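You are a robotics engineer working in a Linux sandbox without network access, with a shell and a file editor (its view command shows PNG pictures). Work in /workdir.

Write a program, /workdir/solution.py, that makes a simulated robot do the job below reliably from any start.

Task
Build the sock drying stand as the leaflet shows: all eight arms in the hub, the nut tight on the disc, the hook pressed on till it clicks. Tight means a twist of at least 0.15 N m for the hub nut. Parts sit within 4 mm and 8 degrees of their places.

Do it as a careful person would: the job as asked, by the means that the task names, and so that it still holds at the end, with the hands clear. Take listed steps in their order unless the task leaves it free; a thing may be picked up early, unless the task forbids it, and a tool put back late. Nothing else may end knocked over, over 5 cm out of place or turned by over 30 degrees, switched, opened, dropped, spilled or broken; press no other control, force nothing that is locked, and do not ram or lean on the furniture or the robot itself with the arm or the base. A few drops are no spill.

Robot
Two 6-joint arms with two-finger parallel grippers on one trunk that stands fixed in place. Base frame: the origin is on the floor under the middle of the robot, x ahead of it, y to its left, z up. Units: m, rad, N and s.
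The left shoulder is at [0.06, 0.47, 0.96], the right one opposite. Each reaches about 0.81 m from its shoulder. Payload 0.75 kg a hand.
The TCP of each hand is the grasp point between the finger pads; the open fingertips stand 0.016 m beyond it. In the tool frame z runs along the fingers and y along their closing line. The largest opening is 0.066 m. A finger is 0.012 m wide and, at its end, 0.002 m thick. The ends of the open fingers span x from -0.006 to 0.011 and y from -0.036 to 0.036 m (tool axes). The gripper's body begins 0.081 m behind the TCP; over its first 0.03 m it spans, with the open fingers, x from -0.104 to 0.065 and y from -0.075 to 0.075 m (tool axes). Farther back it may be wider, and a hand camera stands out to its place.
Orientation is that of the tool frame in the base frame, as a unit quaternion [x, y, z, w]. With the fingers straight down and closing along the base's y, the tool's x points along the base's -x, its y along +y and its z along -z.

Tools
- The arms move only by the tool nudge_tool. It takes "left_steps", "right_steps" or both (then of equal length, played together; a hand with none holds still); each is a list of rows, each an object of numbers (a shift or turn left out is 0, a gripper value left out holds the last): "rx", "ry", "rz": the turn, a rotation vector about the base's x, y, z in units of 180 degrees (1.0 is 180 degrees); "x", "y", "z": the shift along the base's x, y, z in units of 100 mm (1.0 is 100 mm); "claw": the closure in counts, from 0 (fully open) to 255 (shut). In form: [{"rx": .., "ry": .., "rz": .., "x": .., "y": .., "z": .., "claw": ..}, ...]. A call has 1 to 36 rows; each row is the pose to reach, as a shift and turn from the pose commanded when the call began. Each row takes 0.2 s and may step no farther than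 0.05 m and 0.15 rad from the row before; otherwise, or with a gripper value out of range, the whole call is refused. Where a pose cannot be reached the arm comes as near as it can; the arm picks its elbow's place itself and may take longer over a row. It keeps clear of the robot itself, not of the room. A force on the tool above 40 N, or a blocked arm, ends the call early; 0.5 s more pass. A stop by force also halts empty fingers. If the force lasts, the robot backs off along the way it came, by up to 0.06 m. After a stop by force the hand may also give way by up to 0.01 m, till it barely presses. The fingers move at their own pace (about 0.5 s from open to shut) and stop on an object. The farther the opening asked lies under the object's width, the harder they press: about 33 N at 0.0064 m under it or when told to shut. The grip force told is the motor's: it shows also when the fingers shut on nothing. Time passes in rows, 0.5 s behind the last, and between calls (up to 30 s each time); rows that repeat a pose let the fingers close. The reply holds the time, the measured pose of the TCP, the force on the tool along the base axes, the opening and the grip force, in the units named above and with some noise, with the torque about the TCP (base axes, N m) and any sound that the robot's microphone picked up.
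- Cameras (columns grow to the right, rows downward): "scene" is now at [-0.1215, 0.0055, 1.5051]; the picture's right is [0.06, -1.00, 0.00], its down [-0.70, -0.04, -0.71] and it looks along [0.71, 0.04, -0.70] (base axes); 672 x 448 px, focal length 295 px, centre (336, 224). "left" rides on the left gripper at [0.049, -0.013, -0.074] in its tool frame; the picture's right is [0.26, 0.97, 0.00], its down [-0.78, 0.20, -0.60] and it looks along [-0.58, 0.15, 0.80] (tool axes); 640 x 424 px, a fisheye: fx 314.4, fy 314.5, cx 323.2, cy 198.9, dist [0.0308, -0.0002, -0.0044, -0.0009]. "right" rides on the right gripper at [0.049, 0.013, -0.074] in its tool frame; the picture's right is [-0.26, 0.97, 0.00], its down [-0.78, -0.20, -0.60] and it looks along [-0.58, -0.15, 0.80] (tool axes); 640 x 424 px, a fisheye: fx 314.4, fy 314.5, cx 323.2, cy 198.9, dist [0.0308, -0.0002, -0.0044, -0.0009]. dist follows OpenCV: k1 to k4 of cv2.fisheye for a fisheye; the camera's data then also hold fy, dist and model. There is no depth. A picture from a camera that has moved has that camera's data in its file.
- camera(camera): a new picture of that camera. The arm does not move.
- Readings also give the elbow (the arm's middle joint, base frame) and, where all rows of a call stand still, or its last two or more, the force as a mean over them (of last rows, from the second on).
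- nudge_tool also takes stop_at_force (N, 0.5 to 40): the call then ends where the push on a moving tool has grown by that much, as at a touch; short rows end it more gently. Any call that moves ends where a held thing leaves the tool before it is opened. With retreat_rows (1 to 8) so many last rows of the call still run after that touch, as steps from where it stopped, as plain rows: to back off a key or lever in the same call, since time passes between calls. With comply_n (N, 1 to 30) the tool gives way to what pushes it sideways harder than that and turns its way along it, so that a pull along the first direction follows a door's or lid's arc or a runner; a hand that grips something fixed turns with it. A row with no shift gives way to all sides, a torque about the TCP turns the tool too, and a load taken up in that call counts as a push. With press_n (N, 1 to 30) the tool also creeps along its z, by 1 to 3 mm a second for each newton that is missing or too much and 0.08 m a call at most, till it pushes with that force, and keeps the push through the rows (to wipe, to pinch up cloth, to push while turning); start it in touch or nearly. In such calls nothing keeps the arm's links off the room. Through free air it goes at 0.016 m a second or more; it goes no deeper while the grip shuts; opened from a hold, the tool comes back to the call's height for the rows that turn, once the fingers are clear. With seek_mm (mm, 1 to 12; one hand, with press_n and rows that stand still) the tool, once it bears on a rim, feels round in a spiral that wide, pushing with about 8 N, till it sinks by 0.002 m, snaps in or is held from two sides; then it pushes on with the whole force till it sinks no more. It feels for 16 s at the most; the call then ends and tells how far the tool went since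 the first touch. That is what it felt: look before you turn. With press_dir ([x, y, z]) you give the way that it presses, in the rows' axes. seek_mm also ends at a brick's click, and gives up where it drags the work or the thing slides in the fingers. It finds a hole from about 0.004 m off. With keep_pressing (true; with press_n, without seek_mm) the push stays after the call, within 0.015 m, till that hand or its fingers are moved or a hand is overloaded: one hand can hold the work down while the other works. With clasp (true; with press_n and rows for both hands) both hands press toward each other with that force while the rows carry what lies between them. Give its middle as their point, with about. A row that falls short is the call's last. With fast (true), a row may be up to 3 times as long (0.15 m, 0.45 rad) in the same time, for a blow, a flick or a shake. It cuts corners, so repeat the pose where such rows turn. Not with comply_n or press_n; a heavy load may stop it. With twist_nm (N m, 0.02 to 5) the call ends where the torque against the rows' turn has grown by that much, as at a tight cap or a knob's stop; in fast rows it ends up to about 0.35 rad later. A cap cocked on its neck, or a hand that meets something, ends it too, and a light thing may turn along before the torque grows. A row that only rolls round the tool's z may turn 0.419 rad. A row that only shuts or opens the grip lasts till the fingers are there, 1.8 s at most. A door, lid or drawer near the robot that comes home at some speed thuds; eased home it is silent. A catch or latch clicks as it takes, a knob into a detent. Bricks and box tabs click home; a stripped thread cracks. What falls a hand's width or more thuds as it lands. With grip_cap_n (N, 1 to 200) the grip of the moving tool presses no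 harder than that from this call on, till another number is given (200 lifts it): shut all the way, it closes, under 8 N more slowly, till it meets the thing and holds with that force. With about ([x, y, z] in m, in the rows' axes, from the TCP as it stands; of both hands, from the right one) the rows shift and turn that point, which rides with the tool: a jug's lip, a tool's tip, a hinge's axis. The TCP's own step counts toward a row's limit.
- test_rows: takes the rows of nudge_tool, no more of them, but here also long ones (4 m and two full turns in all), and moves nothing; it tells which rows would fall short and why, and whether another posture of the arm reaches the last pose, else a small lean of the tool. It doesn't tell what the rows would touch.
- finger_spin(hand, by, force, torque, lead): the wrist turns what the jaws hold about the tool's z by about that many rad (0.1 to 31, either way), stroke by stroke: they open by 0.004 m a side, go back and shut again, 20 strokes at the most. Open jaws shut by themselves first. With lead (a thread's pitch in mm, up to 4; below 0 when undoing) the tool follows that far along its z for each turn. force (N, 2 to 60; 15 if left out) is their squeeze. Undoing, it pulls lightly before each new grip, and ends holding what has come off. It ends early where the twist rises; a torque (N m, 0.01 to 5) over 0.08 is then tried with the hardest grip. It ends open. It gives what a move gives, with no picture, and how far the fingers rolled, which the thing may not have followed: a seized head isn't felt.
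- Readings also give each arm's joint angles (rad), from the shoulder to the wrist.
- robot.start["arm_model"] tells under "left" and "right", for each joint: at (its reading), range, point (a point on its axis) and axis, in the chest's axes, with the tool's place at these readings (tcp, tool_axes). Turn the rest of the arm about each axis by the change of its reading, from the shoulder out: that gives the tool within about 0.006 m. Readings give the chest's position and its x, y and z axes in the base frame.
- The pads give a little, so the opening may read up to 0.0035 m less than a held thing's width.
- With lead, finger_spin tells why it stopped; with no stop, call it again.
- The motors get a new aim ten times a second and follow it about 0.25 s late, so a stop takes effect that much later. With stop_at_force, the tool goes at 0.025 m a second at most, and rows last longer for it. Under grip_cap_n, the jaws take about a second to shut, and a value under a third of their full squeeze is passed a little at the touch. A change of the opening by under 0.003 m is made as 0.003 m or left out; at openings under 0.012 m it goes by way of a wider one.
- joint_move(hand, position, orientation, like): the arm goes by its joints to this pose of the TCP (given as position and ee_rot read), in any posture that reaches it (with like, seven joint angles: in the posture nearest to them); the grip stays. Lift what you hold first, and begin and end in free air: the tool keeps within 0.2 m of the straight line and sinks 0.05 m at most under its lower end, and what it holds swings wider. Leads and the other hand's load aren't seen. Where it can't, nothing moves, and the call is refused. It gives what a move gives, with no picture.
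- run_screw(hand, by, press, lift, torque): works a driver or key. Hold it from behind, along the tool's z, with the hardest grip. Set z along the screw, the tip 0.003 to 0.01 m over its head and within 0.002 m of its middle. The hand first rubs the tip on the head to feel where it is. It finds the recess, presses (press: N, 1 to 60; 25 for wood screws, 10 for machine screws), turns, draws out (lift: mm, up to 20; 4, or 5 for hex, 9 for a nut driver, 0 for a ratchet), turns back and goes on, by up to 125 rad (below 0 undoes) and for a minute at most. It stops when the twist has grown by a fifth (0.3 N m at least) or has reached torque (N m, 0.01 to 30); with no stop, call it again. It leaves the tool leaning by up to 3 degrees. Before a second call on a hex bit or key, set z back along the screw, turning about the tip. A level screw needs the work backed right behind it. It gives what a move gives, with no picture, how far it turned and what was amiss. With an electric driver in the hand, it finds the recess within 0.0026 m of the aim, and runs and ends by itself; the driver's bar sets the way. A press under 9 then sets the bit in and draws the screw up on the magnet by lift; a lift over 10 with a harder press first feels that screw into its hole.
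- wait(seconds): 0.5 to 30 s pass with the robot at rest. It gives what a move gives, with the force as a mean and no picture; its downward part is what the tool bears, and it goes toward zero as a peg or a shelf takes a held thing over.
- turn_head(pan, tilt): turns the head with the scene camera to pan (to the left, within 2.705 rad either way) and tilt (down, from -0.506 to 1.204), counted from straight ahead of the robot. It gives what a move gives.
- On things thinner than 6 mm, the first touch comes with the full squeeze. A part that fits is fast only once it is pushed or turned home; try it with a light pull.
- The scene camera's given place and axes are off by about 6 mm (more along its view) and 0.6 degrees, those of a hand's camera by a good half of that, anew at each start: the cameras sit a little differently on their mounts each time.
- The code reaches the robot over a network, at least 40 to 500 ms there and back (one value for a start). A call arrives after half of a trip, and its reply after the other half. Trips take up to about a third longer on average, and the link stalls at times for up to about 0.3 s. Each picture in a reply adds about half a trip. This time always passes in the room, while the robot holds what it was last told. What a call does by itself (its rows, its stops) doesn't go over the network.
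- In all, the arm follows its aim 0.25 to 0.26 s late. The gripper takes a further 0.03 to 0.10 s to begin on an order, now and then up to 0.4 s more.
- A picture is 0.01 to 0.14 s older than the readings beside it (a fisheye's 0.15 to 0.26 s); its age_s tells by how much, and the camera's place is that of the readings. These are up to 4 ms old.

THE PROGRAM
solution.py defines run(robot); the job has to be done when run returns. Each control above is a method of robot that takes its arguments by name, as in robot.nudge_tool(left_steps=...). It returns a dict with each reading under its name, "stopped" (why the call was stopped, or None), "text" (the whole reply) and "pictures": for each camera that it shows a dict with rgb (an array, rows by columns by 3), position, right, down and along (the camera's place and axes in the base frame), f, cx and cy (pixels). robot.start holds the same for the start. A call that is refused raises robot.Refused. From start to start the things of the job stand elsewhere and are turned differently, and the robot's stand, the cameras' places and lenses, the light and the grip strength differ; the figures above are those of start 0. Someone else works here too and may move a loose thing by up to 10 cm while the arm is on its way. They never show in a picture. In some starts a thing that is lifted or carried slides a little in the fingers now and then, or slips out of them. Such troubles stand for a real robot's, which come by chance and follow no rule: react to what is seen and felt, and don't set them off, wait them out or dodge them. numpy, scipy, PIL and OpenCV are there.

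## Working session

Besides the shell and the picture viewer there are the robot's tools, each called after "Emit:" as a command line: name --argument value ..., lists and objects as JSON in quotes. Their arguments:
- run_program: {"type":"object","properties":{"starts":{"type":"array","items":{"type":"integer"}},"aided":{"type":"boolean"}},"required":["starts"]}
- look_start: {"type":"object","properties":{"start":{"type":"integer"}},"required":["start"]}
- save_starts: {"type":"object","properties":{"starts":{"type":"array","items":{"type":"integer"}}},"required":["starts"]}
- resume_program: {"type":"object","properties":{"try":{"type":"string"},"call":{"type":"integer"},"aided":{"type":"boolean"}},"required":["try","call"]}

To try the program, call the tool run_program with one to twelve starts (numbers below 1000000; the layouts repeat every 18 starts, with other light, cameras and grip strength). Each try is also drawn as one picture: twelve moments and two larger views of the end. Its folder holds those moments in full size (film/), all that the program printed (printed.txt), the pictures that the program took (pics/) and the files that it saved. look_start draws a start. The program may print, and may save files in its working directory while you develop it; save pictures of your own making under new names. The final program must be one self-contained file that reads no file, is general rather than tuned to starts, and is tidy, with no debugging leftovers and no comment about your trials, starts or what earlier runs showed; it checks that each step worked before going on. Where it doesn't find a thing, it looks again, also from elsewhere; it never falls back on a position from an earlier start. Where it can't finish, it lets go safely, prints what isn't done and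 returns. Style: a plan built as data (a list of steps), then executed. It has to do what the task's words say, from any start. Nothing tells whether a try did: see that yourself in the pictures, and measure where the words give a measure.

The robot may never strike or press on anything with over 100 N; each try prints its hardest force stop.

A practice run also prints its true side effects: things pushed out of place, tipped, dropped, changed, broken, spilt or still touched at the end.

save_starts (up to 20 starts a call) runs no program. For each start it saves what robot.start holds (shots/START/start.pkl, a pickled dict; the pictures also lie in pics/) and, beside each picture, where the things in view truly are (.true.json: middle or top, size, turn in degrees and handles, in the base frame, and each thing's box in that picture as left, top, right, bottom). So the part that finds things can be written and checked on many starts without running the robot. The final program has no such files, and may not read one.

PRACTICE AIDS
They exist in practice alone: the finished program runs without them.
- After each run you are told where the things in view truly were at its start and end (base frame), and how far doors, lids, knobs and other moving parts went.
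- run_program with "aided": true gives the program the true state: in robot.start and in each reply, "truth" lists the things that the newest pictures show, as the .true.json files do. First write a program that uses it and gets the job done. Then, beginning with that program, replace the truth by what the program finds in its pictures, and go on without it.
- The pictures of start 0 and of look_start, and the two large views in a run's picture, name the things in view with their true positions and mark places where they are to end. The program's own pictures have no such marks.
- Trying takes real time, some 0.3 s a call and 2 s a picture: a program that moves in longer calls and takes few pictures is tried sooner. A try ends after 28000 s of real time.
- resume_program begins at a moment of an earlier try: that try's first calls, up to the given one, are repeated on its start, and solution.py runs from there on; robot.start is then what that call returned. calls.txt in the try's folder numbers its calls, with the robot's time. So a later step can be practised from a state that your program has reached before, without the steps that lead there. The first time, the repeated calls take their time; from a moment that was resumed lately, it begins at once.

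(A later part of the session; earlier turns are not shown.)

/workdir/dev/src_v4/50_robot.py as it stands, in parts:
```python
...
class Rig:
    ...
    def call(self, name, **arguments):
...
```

View /workdir/runs/055_start89/film.png

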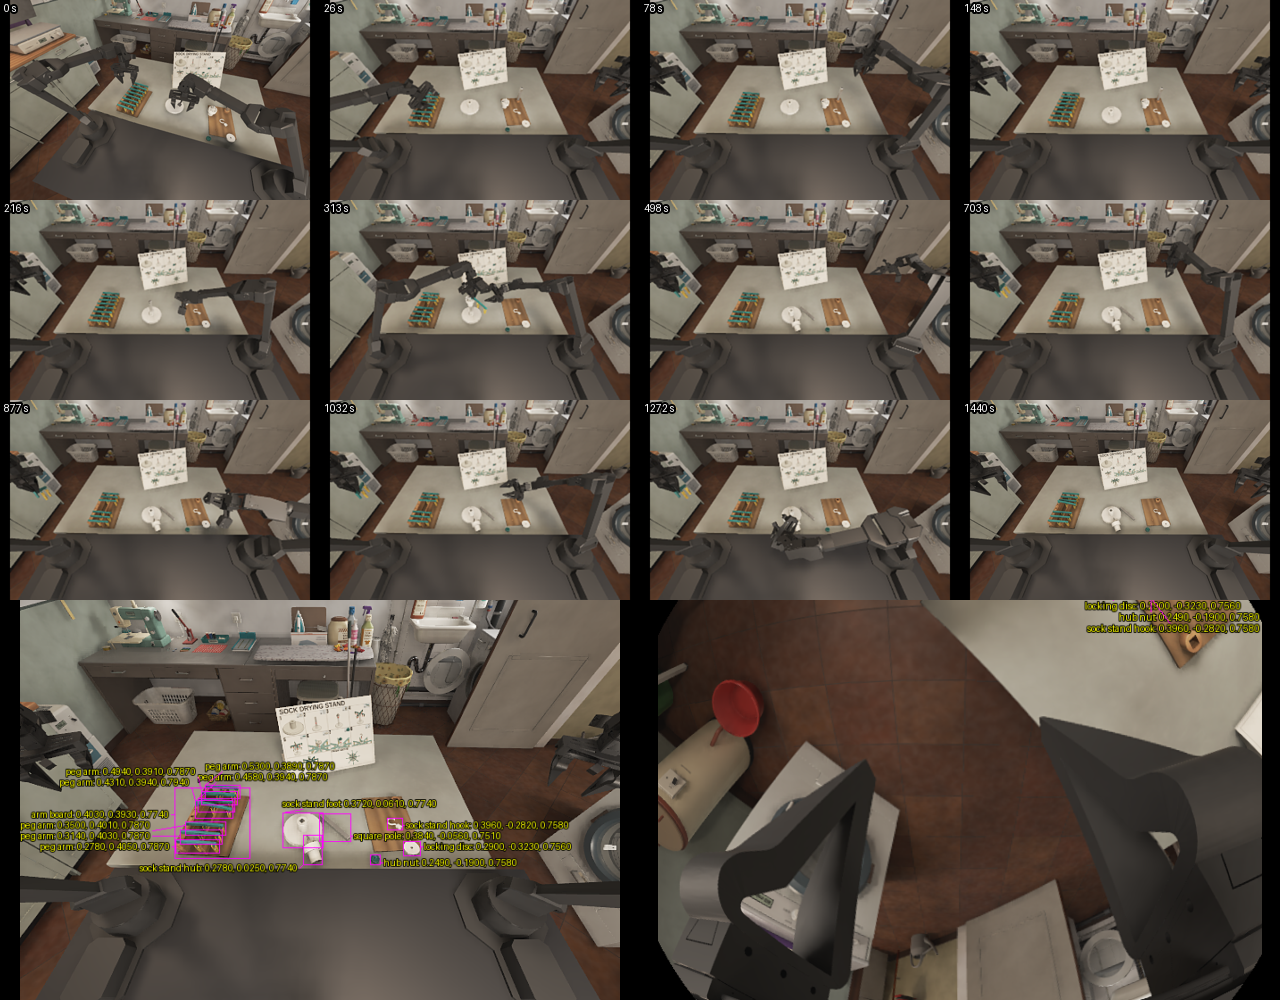

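View /workdir/runs/055_start90/film.png

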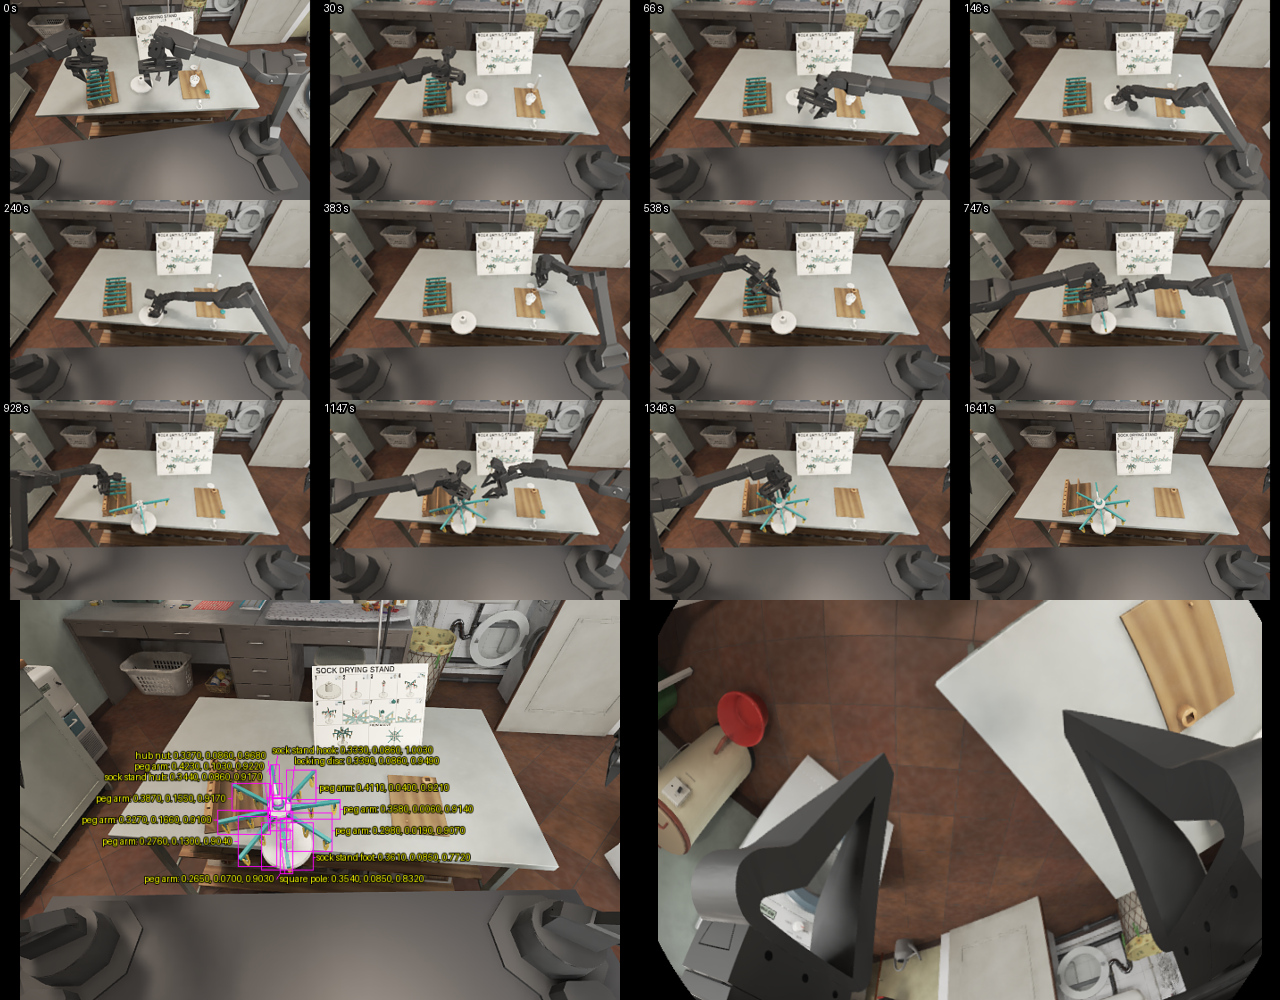

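```bash
cd /workdir && ls runs/055_start89 runs/055_start89/film; ls runs/055_start89/pics | wc -l; ls runs/055_start89/pics | head -8; head -c 1500 runs/055_start89/calls.txt; echo; cat dev/calls.py; cat dev/replay.py
```

```text
runs/055_start89:
calls.txt
film
film.png
pics
printed.txt
solution.py

runs/055_start89/film:
00_0s.png
01_26s.png
02_78s.png
03_148s.png
04_216s.png
05_313s.png
06_498s.png
07_703s.png
08_877s.png
09_1032s.png
10_1272s.png
11_1440s.png
434
000_left.json
000_left.png
000_right.json
000_right.png
000_scene.json
000_scene.png
007_scene.json
007_scene.png
1 1.0 s joint_move
2 3.0 s nudge_tool
3 4.0 s joint_move
4 8.6 s nudge_tool
5 9.8 s turn_head
6 9.9 s camera
7 11.5 s turn_head
8 11.6 s camera
9 13.0 s turn_head
10 13.1 s camera
11 15.8 s nudge_tool
12 15.9 s camera
13 17.9 s nudge_tool
14 18.0 s camera
15 19.9 s nudge_tool
16 20.0 s camera
17 23.6 s nudge_tool
18 23.7 s camera
19 25.8 s nudge_tool
20 25.9 s camera
21 28.4 s nudge_tool
22 28.5 s camera
23 30.9 s nudge_tool
24 31.0 s camera
25 33.1 s nudge_tool
26 33.2 s camera
27 35.8 s nudge_tool
28 35.9 s camera
29 39.0 s nudge_tool
30 39.0 s camera
31 40.9 s nudge_tool
32 41.0 s camera
33 43.4 s nudge_tool
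34 43.5 s camera
35 45.6 s nudge_tool
36 45.7 s camera
37 48.7 s nudge_tool
38 48.8 s camera
39 51.9 s nudge_tool
40 54.5 s nudge_tool
41 54.6 s camera
42 56.6 s nudge_tool
43 56.7 s camera
44 58.6 s nudge_tool
45 58.7 s camera
46 62.3 s nudge_tool
47 62.4 s camera
48 64.5 s nudge_tool
49 64.6 s camera
50 67.0 s nudge_tool
51 67.1 s camera
52 69.6 s nudge_tool
53 69.7 s camera
54 71.7 s nudge_tool
55 71.8 s camera
56 74.5 s nudge_tool
57 74.6 s camera
58 77.7 s nudge_tool
59 77.7 s camera
60 79.6 s nudge_tool
61 79.7 s camera
62 82.1 s nudge_tool
63 82.2 s camera
64 84.3 s nudge_tool
65 84.4 s camera
66 87.4 s nudge_tool
67 87.5 s camera
68 90.6 s nudge_tool
69 126.4 s nudge_tool
70 126.5 s camera
71 127.9 s nudge_tool
72 128.7 s joint_move
73 129.5 s joint_move
74 130.7 s nudge_tool
75 131.5 s joint_move
76 132.3 s joint_move
77 133.1 s joint_move
78 134.1 s nudge_too
exec(open('/workdir/dev/lib.py').read())
L,V,D=load(sys.argv[1]+'*'); a,b=map(int,sys.argv[2:4]); q0=None
for k in range(a-1,b):
    c=L[k]
    if 'aim' not in c: continue
    S=D['cal'][c['side']][2]
    if q0 is None: q0=c['q']; T0=forward(S,q0)[0]
    r=c['r']; print(k+1,'aim',fmt((c['aim']+c['sag']-q0)*1e3,'%4.0f'),'| q',fmt((c['q']-q0)*1e3,'%4.0f'),'| lag',fmt((c['aim']+c['sag']-c['q'])*1e3,'%3.0f'),'| tool',fmt(between(T0,forward(S,c['q'])[0])[:3]*1e3),'| cmd-tool',fmt(between(forward(S,c['q'])[0],forward(S,c['aim']+c['sag'])[0])[:3]*1e3,'%4.1f'),'F',fmt(r[c['side']+'_ft_force'],'%.0f'))
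# replay(run) -> builder + views from the pics/ of a final-form run (needs shots/START/start.pkl)
exec(open('/workdir/dev/lib.py').read())
def replay(run, upto=31, more=()):
    S=pickle.load(open(f'/workdir/shots/{run.split("start")[1]}/start.pkl','rb'))
    files=sorted(glob.glob(f'/workdir/runs/{run}/pics/*.json'),key=lambda f:int(os.path.basename(f).split('_')[0]))[3:]
    class R: start=dict(S); Refused=KeyError
    w=Builder(R)
    def put(a,q):
        T=forward(a.shoulder_read,q)[0]
        w.rig.readings.update({f'{a.side}_position':T[:3,3],f'{a.side}_joint angles':np.insert(q*a.sign,2,0),f'{a.side}_ee_rot':Rotation.from_matrix(T[:3,:3]).as_quat()})
    def view(k):
        f=files[k]; cam=f.split('_')[-1][:-5]; P=json.load(open(f)); P['rgb']=cv2.imread(f[:-4]+'png')[...,::-1]
        for a in w.arms:
            put(a, backward(a.shoulder_read, View(cam,P).read@inverse(a.mount_read)) if a.side==cam else a.solve(beside_shoulder(a,*PARKED))-a.offset)
        R.camera=lambda camera: {'pictures':{cam:P}}
        v=w.rig.look(cam); v.n=k; v.file=os.path.basename(f); return v
    V=[view(k) for k in range(31)]
    cache=f'/workdir/runs/{run}/cal.pkl'
    if os.path.exists(cache):
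        got=pickle.load(open(cache,'rb')); g=globals(); keep=g['bundle_adjust'],g['feature_tracks']
        g['bundle_adjust']=lambda *a:got; g['feature_tracks']=lambda v:0
        w.rig.calibrate(V); g['bundle_adjust'],g['feature_tracks']=keep
    else:
        g=globals(); keep=g['bundle_adjust']
        def ba(*a):
            r=keep(*a); pickle.dump(r,open(cache,'wb')); return r
        g['bundle_adjust']=ba; print(w.rig.calibrate(V)); g['bundle_adjust']=keep
    return w,V,view,files
```

```bash
cd /workdir; ls runs/055_start89/pics | grep png | sort -n | sed -n '35,85p' | tr '\n' ' '; echo; sed -n '68,260p' runs/055_start89/calls.txt | sed 's/ s / /; s/nudge_tool/n/; s/joint_move/j/; s/camera/C/' | tr '\n' ';'; cat dev/lib.py
```

```text
084_left.png 100_left.png 104_right.png 118_left.png 119_right.png 123_left.png 125_left.png 126_right.png 137_right.png 138_left.png 142_right.png 154_left.png 161_left.png 162_right.png 166_left.png 170_left.png 171_right.png 184_right.png 185_left.png 188_left.png 198_right.png 199_left.png 203_right.png 204_left.png 211_left.png 212_right.png 216_left.png 227_right.png 228_left.png 233_right.png 234_left.png 249_left.png 250_right.png 254_left.png 263_right.png 264_left.png 268_right.png 270_right.png 272_right.png 274_right.png 277_right.png 279_right.png 281_right.png 283_right.png 286_right.png 288_right.png 290_right.png 292_right.png 294_right.png 296_right.png 299_right.png 
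68 90.6 n;69 126.4 n;70 126.5 C;71 127.9 n;72 128.7 j;73 129.5 j;74 130.7 n;75 131.5 j;76 132.3 j;77 133.1 j;78 134.1 n;79 136.1 n;80 137.5 n;81 138.7 n;82 140.3 n;83 143.0 n;84 143.1 C;85 148.4 n;86 151.7 n;87 151.8 C;88 153.1 n;89 153.9 j;90 155.3 n;91 156.1 j;92 156.9 j;93 157.7 j;94 158.7 n;95 161.1 n;96 169.0 n;97 171.0 n;98 175.2 n;99 175.3 C;100 175.4 C;101 177.8 n;102 178.6 j;103 178.7 C;104 187.2 n;105 187.3 C;106 187.4 C;107 189.1 j;108 189.9 j;109 190.7 j;110 191.5 j;111 192.7 n;112 193.9 n;113 194.9 n;114 196.1 n;115 197.5 n;116 197.6 C;117 197.7 C;118 203.7 n;119 207.1 n;120 207.2 C;121 208.6 n;122 209.4 j;123 210.2 j;124 211.4 n;125 212.2 j;126 213.7 n;127 215.7 n;128 219.0 n;129 228.1 n;130 228.2 C;131 236.4 n;132 237.2 n;133 245.1 n;134 246.9 n;135 252.5 n;136 252.6 C;137 252.7 C;138 254.5 n;139 255.3 j;140 256.1 j;141 256.2 C;142 265.7 n;143 268.3 n;144 268.4 C;145 268.6 C;146 269.9 j;147 270.7 j;148 271.7 j;149 272.5 j;150 273.3 j;151 274.1 j;152 275.7 n;153 277.0 n;154 278.0 n;155 279.2 n;156 280.6 n;157 280.7 C;158 280.8 C;159 286.5 n;160 294.4 n;161 294.4 C;162 295.8 n;163 296.6 j;164 297.8 n;165 298.6 j;166 299.6 n;167 302.1 n;168 306.7 n;169 311.1 n;170 311.1 C;171 311.3 C;172 312.7 n;173 313.5 j;174 313.7 C;175 313.8 C;176 315.0 j;177 315.8 j;178 316.6 j;179 318.0 n;180 319.2 n;181 320.8 n;182 320.9 C;183 321.1 C;184 325.8 n;185 329.7 n;186 329.8 C;187 331.2 n;188 332.0 j;189 333.2 n;190 334.0 j;191 334.8 j;192 336.0 n;193 338.4 n;194 343.4 n;195 348.5 n;196 348.6 C;197 348.7 C;198 350.1 n;199 350.9 j;200 351.7 j;201 352.6 j;202 352.7 C;203 352.8 C;204 354.1 j;205 354.9 j;206 355.7 j;207 356.5 j;208 357.3 j;209 358.1 j;210 358.9 j;211 359.8 j;212 360.6 j;213 361.4 j;214 362.3 j;215 363.7 n;216 364.7 n;217 366.3 n;218 366.4 C;219 366.6 C;220 371.9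 n;221 373.3 n;222 373.4 C;223 374.7 n;224 375.6 j;225 376.7 n;226 377.6 j;227 378.6 n;228 381.0 n;229 382.8 n;230 388.7 n;231 388.8 C;232 388.9 C;233 395.8 n;234 399.3 n;235 399.4 C;236 406.3 n;237 406.4 C;238 409.8 n;239 409.9 C;240 416.6 n;241 416.7 C;242 418.8 n;243 418.9 C;244 423.7 n;245 423.8 C;246 433.3 n;247 433.4 C;248 435.5 n;249 435.6 C;250 443.1 n;251 443.2 C;252 445.9 n;253 445.9 C;254 448.9 n;255 449.0 C;256 456.0 n;257 456.1 C;258 458.4 n;259 458.5 C;260 462.6 n;import glob,pickle,time,sys,json,os
for _f in sorted(glob.glob('/workdir/src/*.py')): exec(compile(open(_f).read(),_f,'exec'))
np.set_printoptions(precision=4, suppress=True, linewidth=180)
fmt=lambda v,k='%5.1f':' '.join(k%x for x in np.ravel(v))
WH={c:np.array([1.04,1.01,0.95]) for c in ('scene','left','right')}
def load(run):
    d=pickle.load(open(sorted(glob.glob(f'/workdir/runs/{run}/log.pkl'))[0],'rb')); V=[]
    for x in d['views']:
        v=View.__new__(View); v.__dict__.update(x); v.rgb=cv2.imdecode(np.frombuffer(x['rgb'],np.uint8),1); v.screens=[]; WH[v.camera][:]=x.get('white',[1.04,1.01,0.95]); v.white=WH[v.camera]; v.stray=0.002 if v.camera=='scene' else 0.0005
        for side,(T,w) in zip(('left','right'),v.hands):
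            if side==v.camera:
                v.tool=v.pose@inverse(d['dump']['cal'][side][1]); v.screens+=[(s,U,0.0008) for s,U in hand_bodies(v.tool,w)[:2]]
            else: v.screens+=[(s,U,0.002) for s,U in hand_bodies(T,w)]
        V.append(v)
    return d['log'],V,d['dump']
def sheet(ims,cols,path='/tmp/m.png'):
    h=max(i.shape[0] for i in ims); w=max(i.shape[1] for i in ims); M=np.zeros((h*((len(ims)-1)//cols+1),w*cols,3),np.uint8)
    for k,i in enumerate(ims): M[h*(k//cols):h*(k//cols)+i.shape[0],w*(k%cols):w*(k%cols)+i.shape[1]]=i
    cv2.imwrite(path,M[...,::-1])
def crop(v,p,size,out=480,up=UP):
    """pinhole look-at crop of width size (m) at point p; returns image and projector"""
    eye=v.pose[:3,3]; z=unit(p-eye); d=np.linalg.norm(p-eye)
    if abs(z@up)>0.995: up=-v.pose[:3,1]
    x=unit(np.cross(z,up)); y=np.cross(z,x)
    g=(np.arange(out)-(out-1)/2)/out*size
    P=p+g[None,:,None]*x+g[:,None,None]*y
    uv=v.project(P).astype(np.float32)
    im=cv2.remap(v.rgb,uv[...,0],uv[...,1],cv2.INTER_CUBIC)
    def pr(Q):
        L=(Q-eye)@np.c_[x,y,z]; return L[...,:2]/L[...,2:]*d/size*out+(out-1)/2
    return im,pr
def tr(V,name,i=0,k=31): return ([t for t in V[k].truth if t['name']==name] or [t for v in V for t in v.truth or [] if t['name']==name])[i]
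def tp(t): return pose([*t['centre'][:2],t['foot_top_z'][0]])@turn('z',t['yaw']*DEG)
def load_old(run):
    d=pickle.load(open(f'/workdir/runs/{run}/log.pkl','rb'))
    class R: start=d[0][2]; Refused=KeyError
    rig=Rig(R); V=[]
    if '17' in run:
        rig.arms['left'].calibrate(np.r_[32,-11,2.5,-60,41,15,-0.9,1.8,-2.4,7,-1,0,np.zeros(6)]*1e-3)
        rig.arms['right'].calibrate(np.r_[-2,-6,2,39,-25,-39,-3.8,0.1,4.2,3,3,-1,np.zeros(6)]*1e-3)
    for name,kw,rep,_ in d[1:]:
        if name=='camera':
            R.camera=lambda camera,rep=rep: rep
            v=rig.look(kw['camera']); v.truth=rep.get('truth'); v.n=len(V); v.hands=[(a.tool(),a.opening()) for a in rig.arms.values()]; V.append(v)
        elif 'left_position' in rep: rig.readings=rep
    return V
def overlay(v,shape,T,size=None,out=400,p=None,screens=(),label=''):
    c,r=shape.ball; p=apply(T,c) if p is None else p
    im,pr=crop(v,p,size or 2.2*r,out); P=Probe(shape,T,v,screens,4)
    if P.count:
        h,_=P.match(np.zeros(6),1.0)
        for q,hh in zip(pr(P.points),h): cv2.circle(im,tuple(int(x) for x in q*16),16,(0,0,255) if hh>0.3 else (255,0,0),-1,cv2.LINE_AA,4)
    cv2.putText(im,f'{v.n}{v.camera[0]} {label}',(5,20),0,0.6,(255,0,255),1); return im
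def measure(build,par,free,sets,rounds=6,stray=0.0007):
    """sets: list of [T, views]"""
    par=dict(par)
    for it in range(rounds):
        S=build(**par); Ds=[build(**{**par,k:par[k]+1e-4}).edges for k in free]; n=len(free); blur=[2,1.5,1.2,1,0.8,0.8,0.8,0.8][it]
        H=np.eye(n)/3.0**2; g=np.zeros(n); back=[]
        for s in sets:
            T,views=s[:2]; m=6+3*len(views); A=np.zeros((n+m,n+m)); b=np.zeros(n+m)
            A[n:,n:]=np.diag(np.r_[[0.01]*3,[0.05]*3,[stray]*(m-6)]**-2.)
            if len(s)==2: s.append(np.zeros((len(views),6)))
            b[n+6:]=-s[2][:,:3].ravel()/stray**2
            for k,v in enumerate(views):
                Tk=nudged(T,s[2][k]); P=Probe(S,Tk,v,(),8)
                if not P.count: continue
                h,miss=P.match(np.zeros(6),blur); eye=apply(inverse(Tk),v.pose[:3,3]); J=np.zeros((P.count,n+m)); o=outline(S.edges[P.samples],eye)
                for j,E in enumerate(Ds): J[:,j]=np.sum((outline(E[P.samples],eye)-o)@T[:3,:3].T*P.by_step[:,:3],1)*1e4
                J[:,n:n+6]=P.by_step; J[:,n+6+3*k:n+9+3*k]=P.by_step[:,:3]; w=P.weight*h/(h+0.25)/blur**2
                A+=J.T*w@J; b+=J.T*w@miss
            L=np.linalg.inv(A[n:,n:]); H+=A[:n,:n]-A[:n,n:]@L@A[n:,:n]; g+=b[:n]-A[:n,n:]@L@b[n:]; back.append((L@b[n:],L@A[n:,:n]))
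        d=np.linalg.solve(H,g)
        for k,x in zip(free,d): par[k]+=x
        for s,(u,W) in zip(sets,back):
            e=u-W@d; s[0]=nudged(s[0],e[:6]); s[2][:,:3]+=e[6:].reshape(-1,3)
    print('  '+'  '.join(f'{k}={par[k]:.2f}±{e:.2f}' for k,e in zip(free,np.sqrt(np.diag(np.linalg.inv(H))))))
    return par
def near(V,p,dmax=0.25):
    return sorted([v for v in V if np.linalg.norm(p-v.pose[:3,3])<dmax and v.shows(v.project(p),25) and not hidden(p[None],v.pose[:3,3],v.screens,0.004)[0]],key=lambda v:np.linalg.norm(p-v.pose[:3,3]))
import copy
def seen_from(v,T):
    w,back=copy.copy(v),inverse(T); w.pose=back@v.pose; w.screens=[(s,back@U,m) for s,U,m in v.screens]; return w
View.seen_from=seen_from
def dbg(*a):
    if VERBOSE: print(*a)
VERBOSE=True
def note(*a): return ''
def plot(sets,title='',size=(400,300),lines=False):
    im=np.full((size[1],size[0],3),255,np.uint8); A=np.vstack([np.c_[x,y] for x,y in sets if len(x)]); lo,hi=A.min(0),A.max(0); pad=(hi-lo)*0.08+1e-9; lo-=pad; hi+=pad
    P=lambda x,y:(int((x-lo[0])/(hi[0]-lo[0])*size[0]),int((hi[1]-y)/(hi[1]-lo[1])*size[1]))
    for d in (0,1):
        st=10**np.floor(np.log10((hi[d]-lo[d])/4)); st*=5 if (hi[d]-lo[d])/st>20 else 2 if (hi[d]-lo[d])/st>9 else 1
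        for v in np.arange(np.ceil(lo[d]/st),hi[d]/st)*st:
            a,b=(P(v,lo[1]),P(v,hi[1])) if d==0 else (P(lo[0],v),P(hi[0],v)); cv2.line(im,a,b,(220,220,220)); cv2.putText(im,'%g'%round(v,6),(a[0]+1,a[1]-3),0,0.35,(0,0,0))
    for (x,y),c in zip(sets,itertools.cycle([(255,0,0),(0,150,0),(0,0,255),(200,150,0),(200,0,200),(0,170,170),(0,0,0),(130,130,130)])):
        for p in zip(x,y): cv2.circle(im,P(*p),2,c,-1)
        if lines: cv2.polylines(im,[np.array([P(*p) for p in zip(x,y)])],False,c)
    cv2.putText(im,title,(40,14),0,0.5,(0,0,0)); return im
def world(run,mark='end',call=None):
    d=pickle.load(open(sorted(glob.glob(f'/workdir/runs/{run}*/log.pkl'))[0],'rb')); S=d['dump']['marks'][mark]
    class R: start=S['start']; Refused=KeyError
    w=Builder(R); w.rig.whites=WH; w.rig.readings=S['readings']; w.rig.head_mount=S['head']; b=w.bench; b.height,b.rim=S['height'],S['rim']; b.table_edge=Shape([],S['edge'].astype(float))
    for t,e in zip(b.things,S['things']): t.__dict__.update(e); t.holder={'foot':FOOT,'arm board':RACK,'hub board':BOARD}.get(e['holder']) if 'holder' in e else FOOT if e['fitted'] or t.kind is FOOT else RACK if t.kind is PEG_ARM else None
    for a,e in zip(w.arms,S['arms']): a.__dict__.update(e); a.held=None if e['held'] is None else b.things[e['held']]
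    if call: w.rig.readings=next(c['r'] for c in d['log'][call-1::-1] if 'left_position' in c['r'])
    return w
```

```bash
cd /workdir && cat > dev/pics.py <<'E'
# pics.py RUN cols scale call...   -> /tmp/m.png
import sys,glob,os,cv2,numpy as np
run=glob.glob('/workdir/runs/'+sys.argv[1]+'*')[0]; cols=int(sys.argv[2]); sc=float(sys.argv[3])
files=sorted(glob.glob(run+'/pics/*.png'),key=lambda f:int(os.path.basename(f).split('_')[0]))[3:]
cams=[int(l.split()[0]) for l in open(run+'/calls.txt') if l.split()[-1]=='camera']
ims=[]
for c in map(int,sys.argv[4:]):
    k=cams.index(c); im=cv2.resize(cv2.imread(files[k]),None,fx=sc,fy=sc,interpolation=cv2.INTER_AREA if sc<1 else cv2.INTER_CUBIC); cv2.putText(im,f'c{c} v{k} {os.path.basename(files[k])}',(5,18),0,0.55,(0,255,255),1); ims.append(im)
h=max(i.shape[0] for i in ims); w=max(i.shape[1] for i in ims); M=np.zeros((h*((len(ims)-1)//cols+1),w*cols,3),np.uint8)
for k,i in enumerate(ims): M[h*(k//cols):h*(k//cols)+i.shape[0],w*(k%cols):w*(k%cols)+i.shape[1]]=i
cv2.imwrite('/tmp/m.png',M)
E
python3 dev/pics.py 055_start89 3 0.8 182 183 202 203 218 219 222 231 232
```

```text
(no output)
```

View /tmp/m.png

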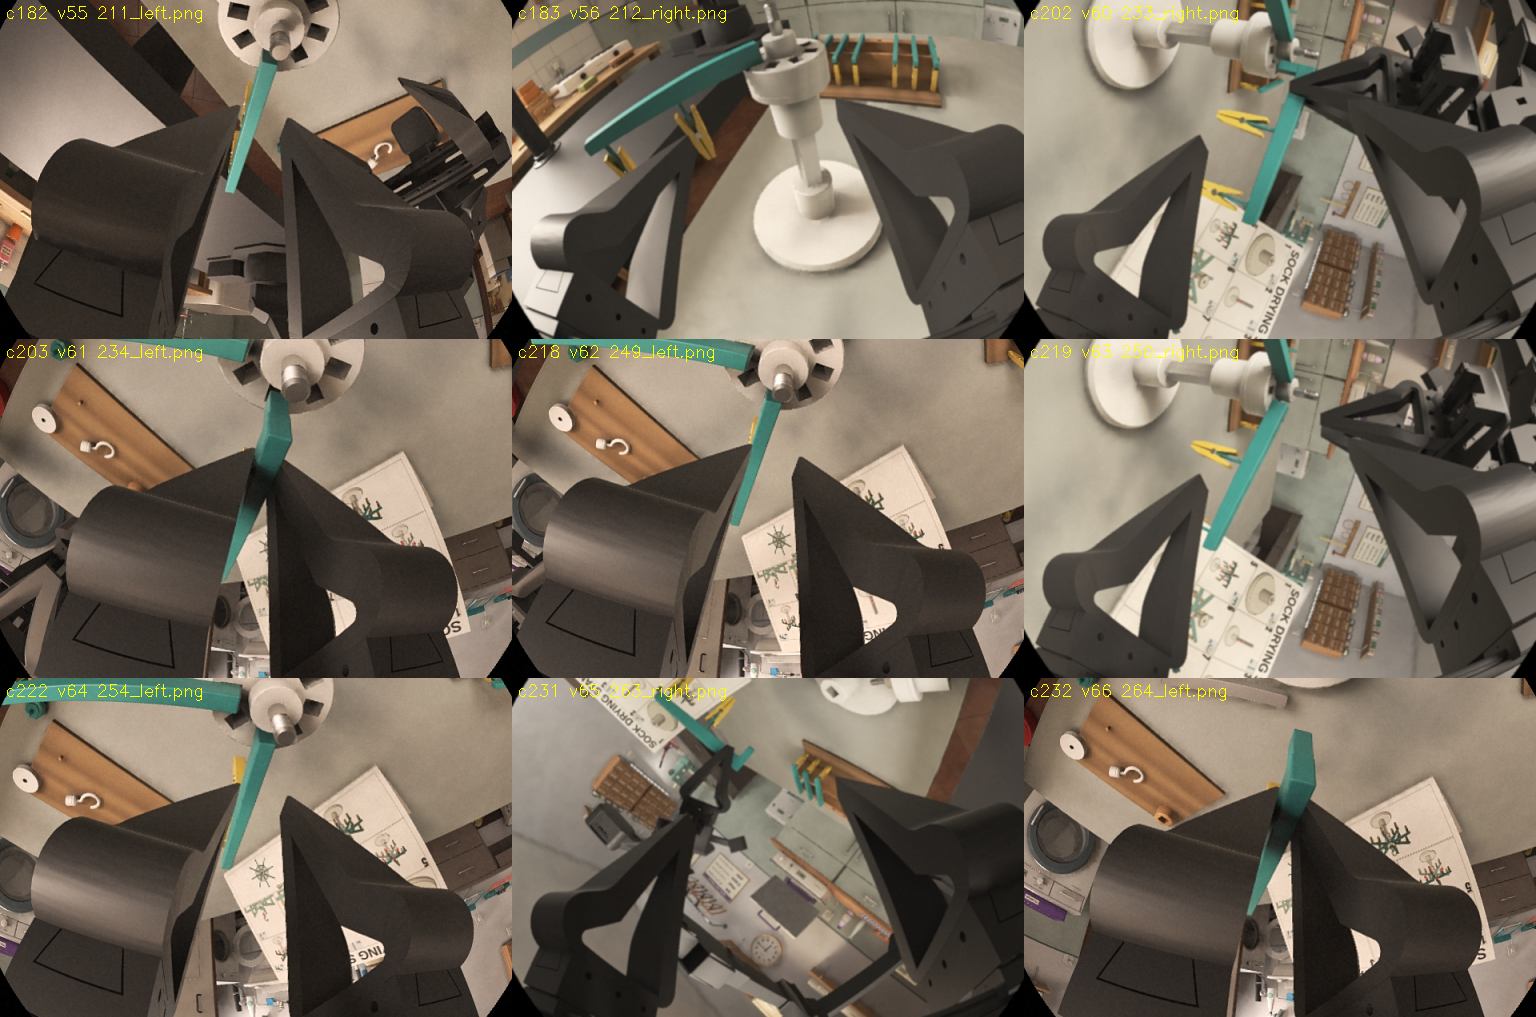

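Emit:
save_starts --starts '[89,90]'

```text
shots/89: start.pkl, pics/000_scene.true.json, pics/000_right.true.json, pics/000_left.true.json
shots/90: start.pkl, pics/000_scene.true.json, pics/000_right.true.json, pics/000_left.true.json
```

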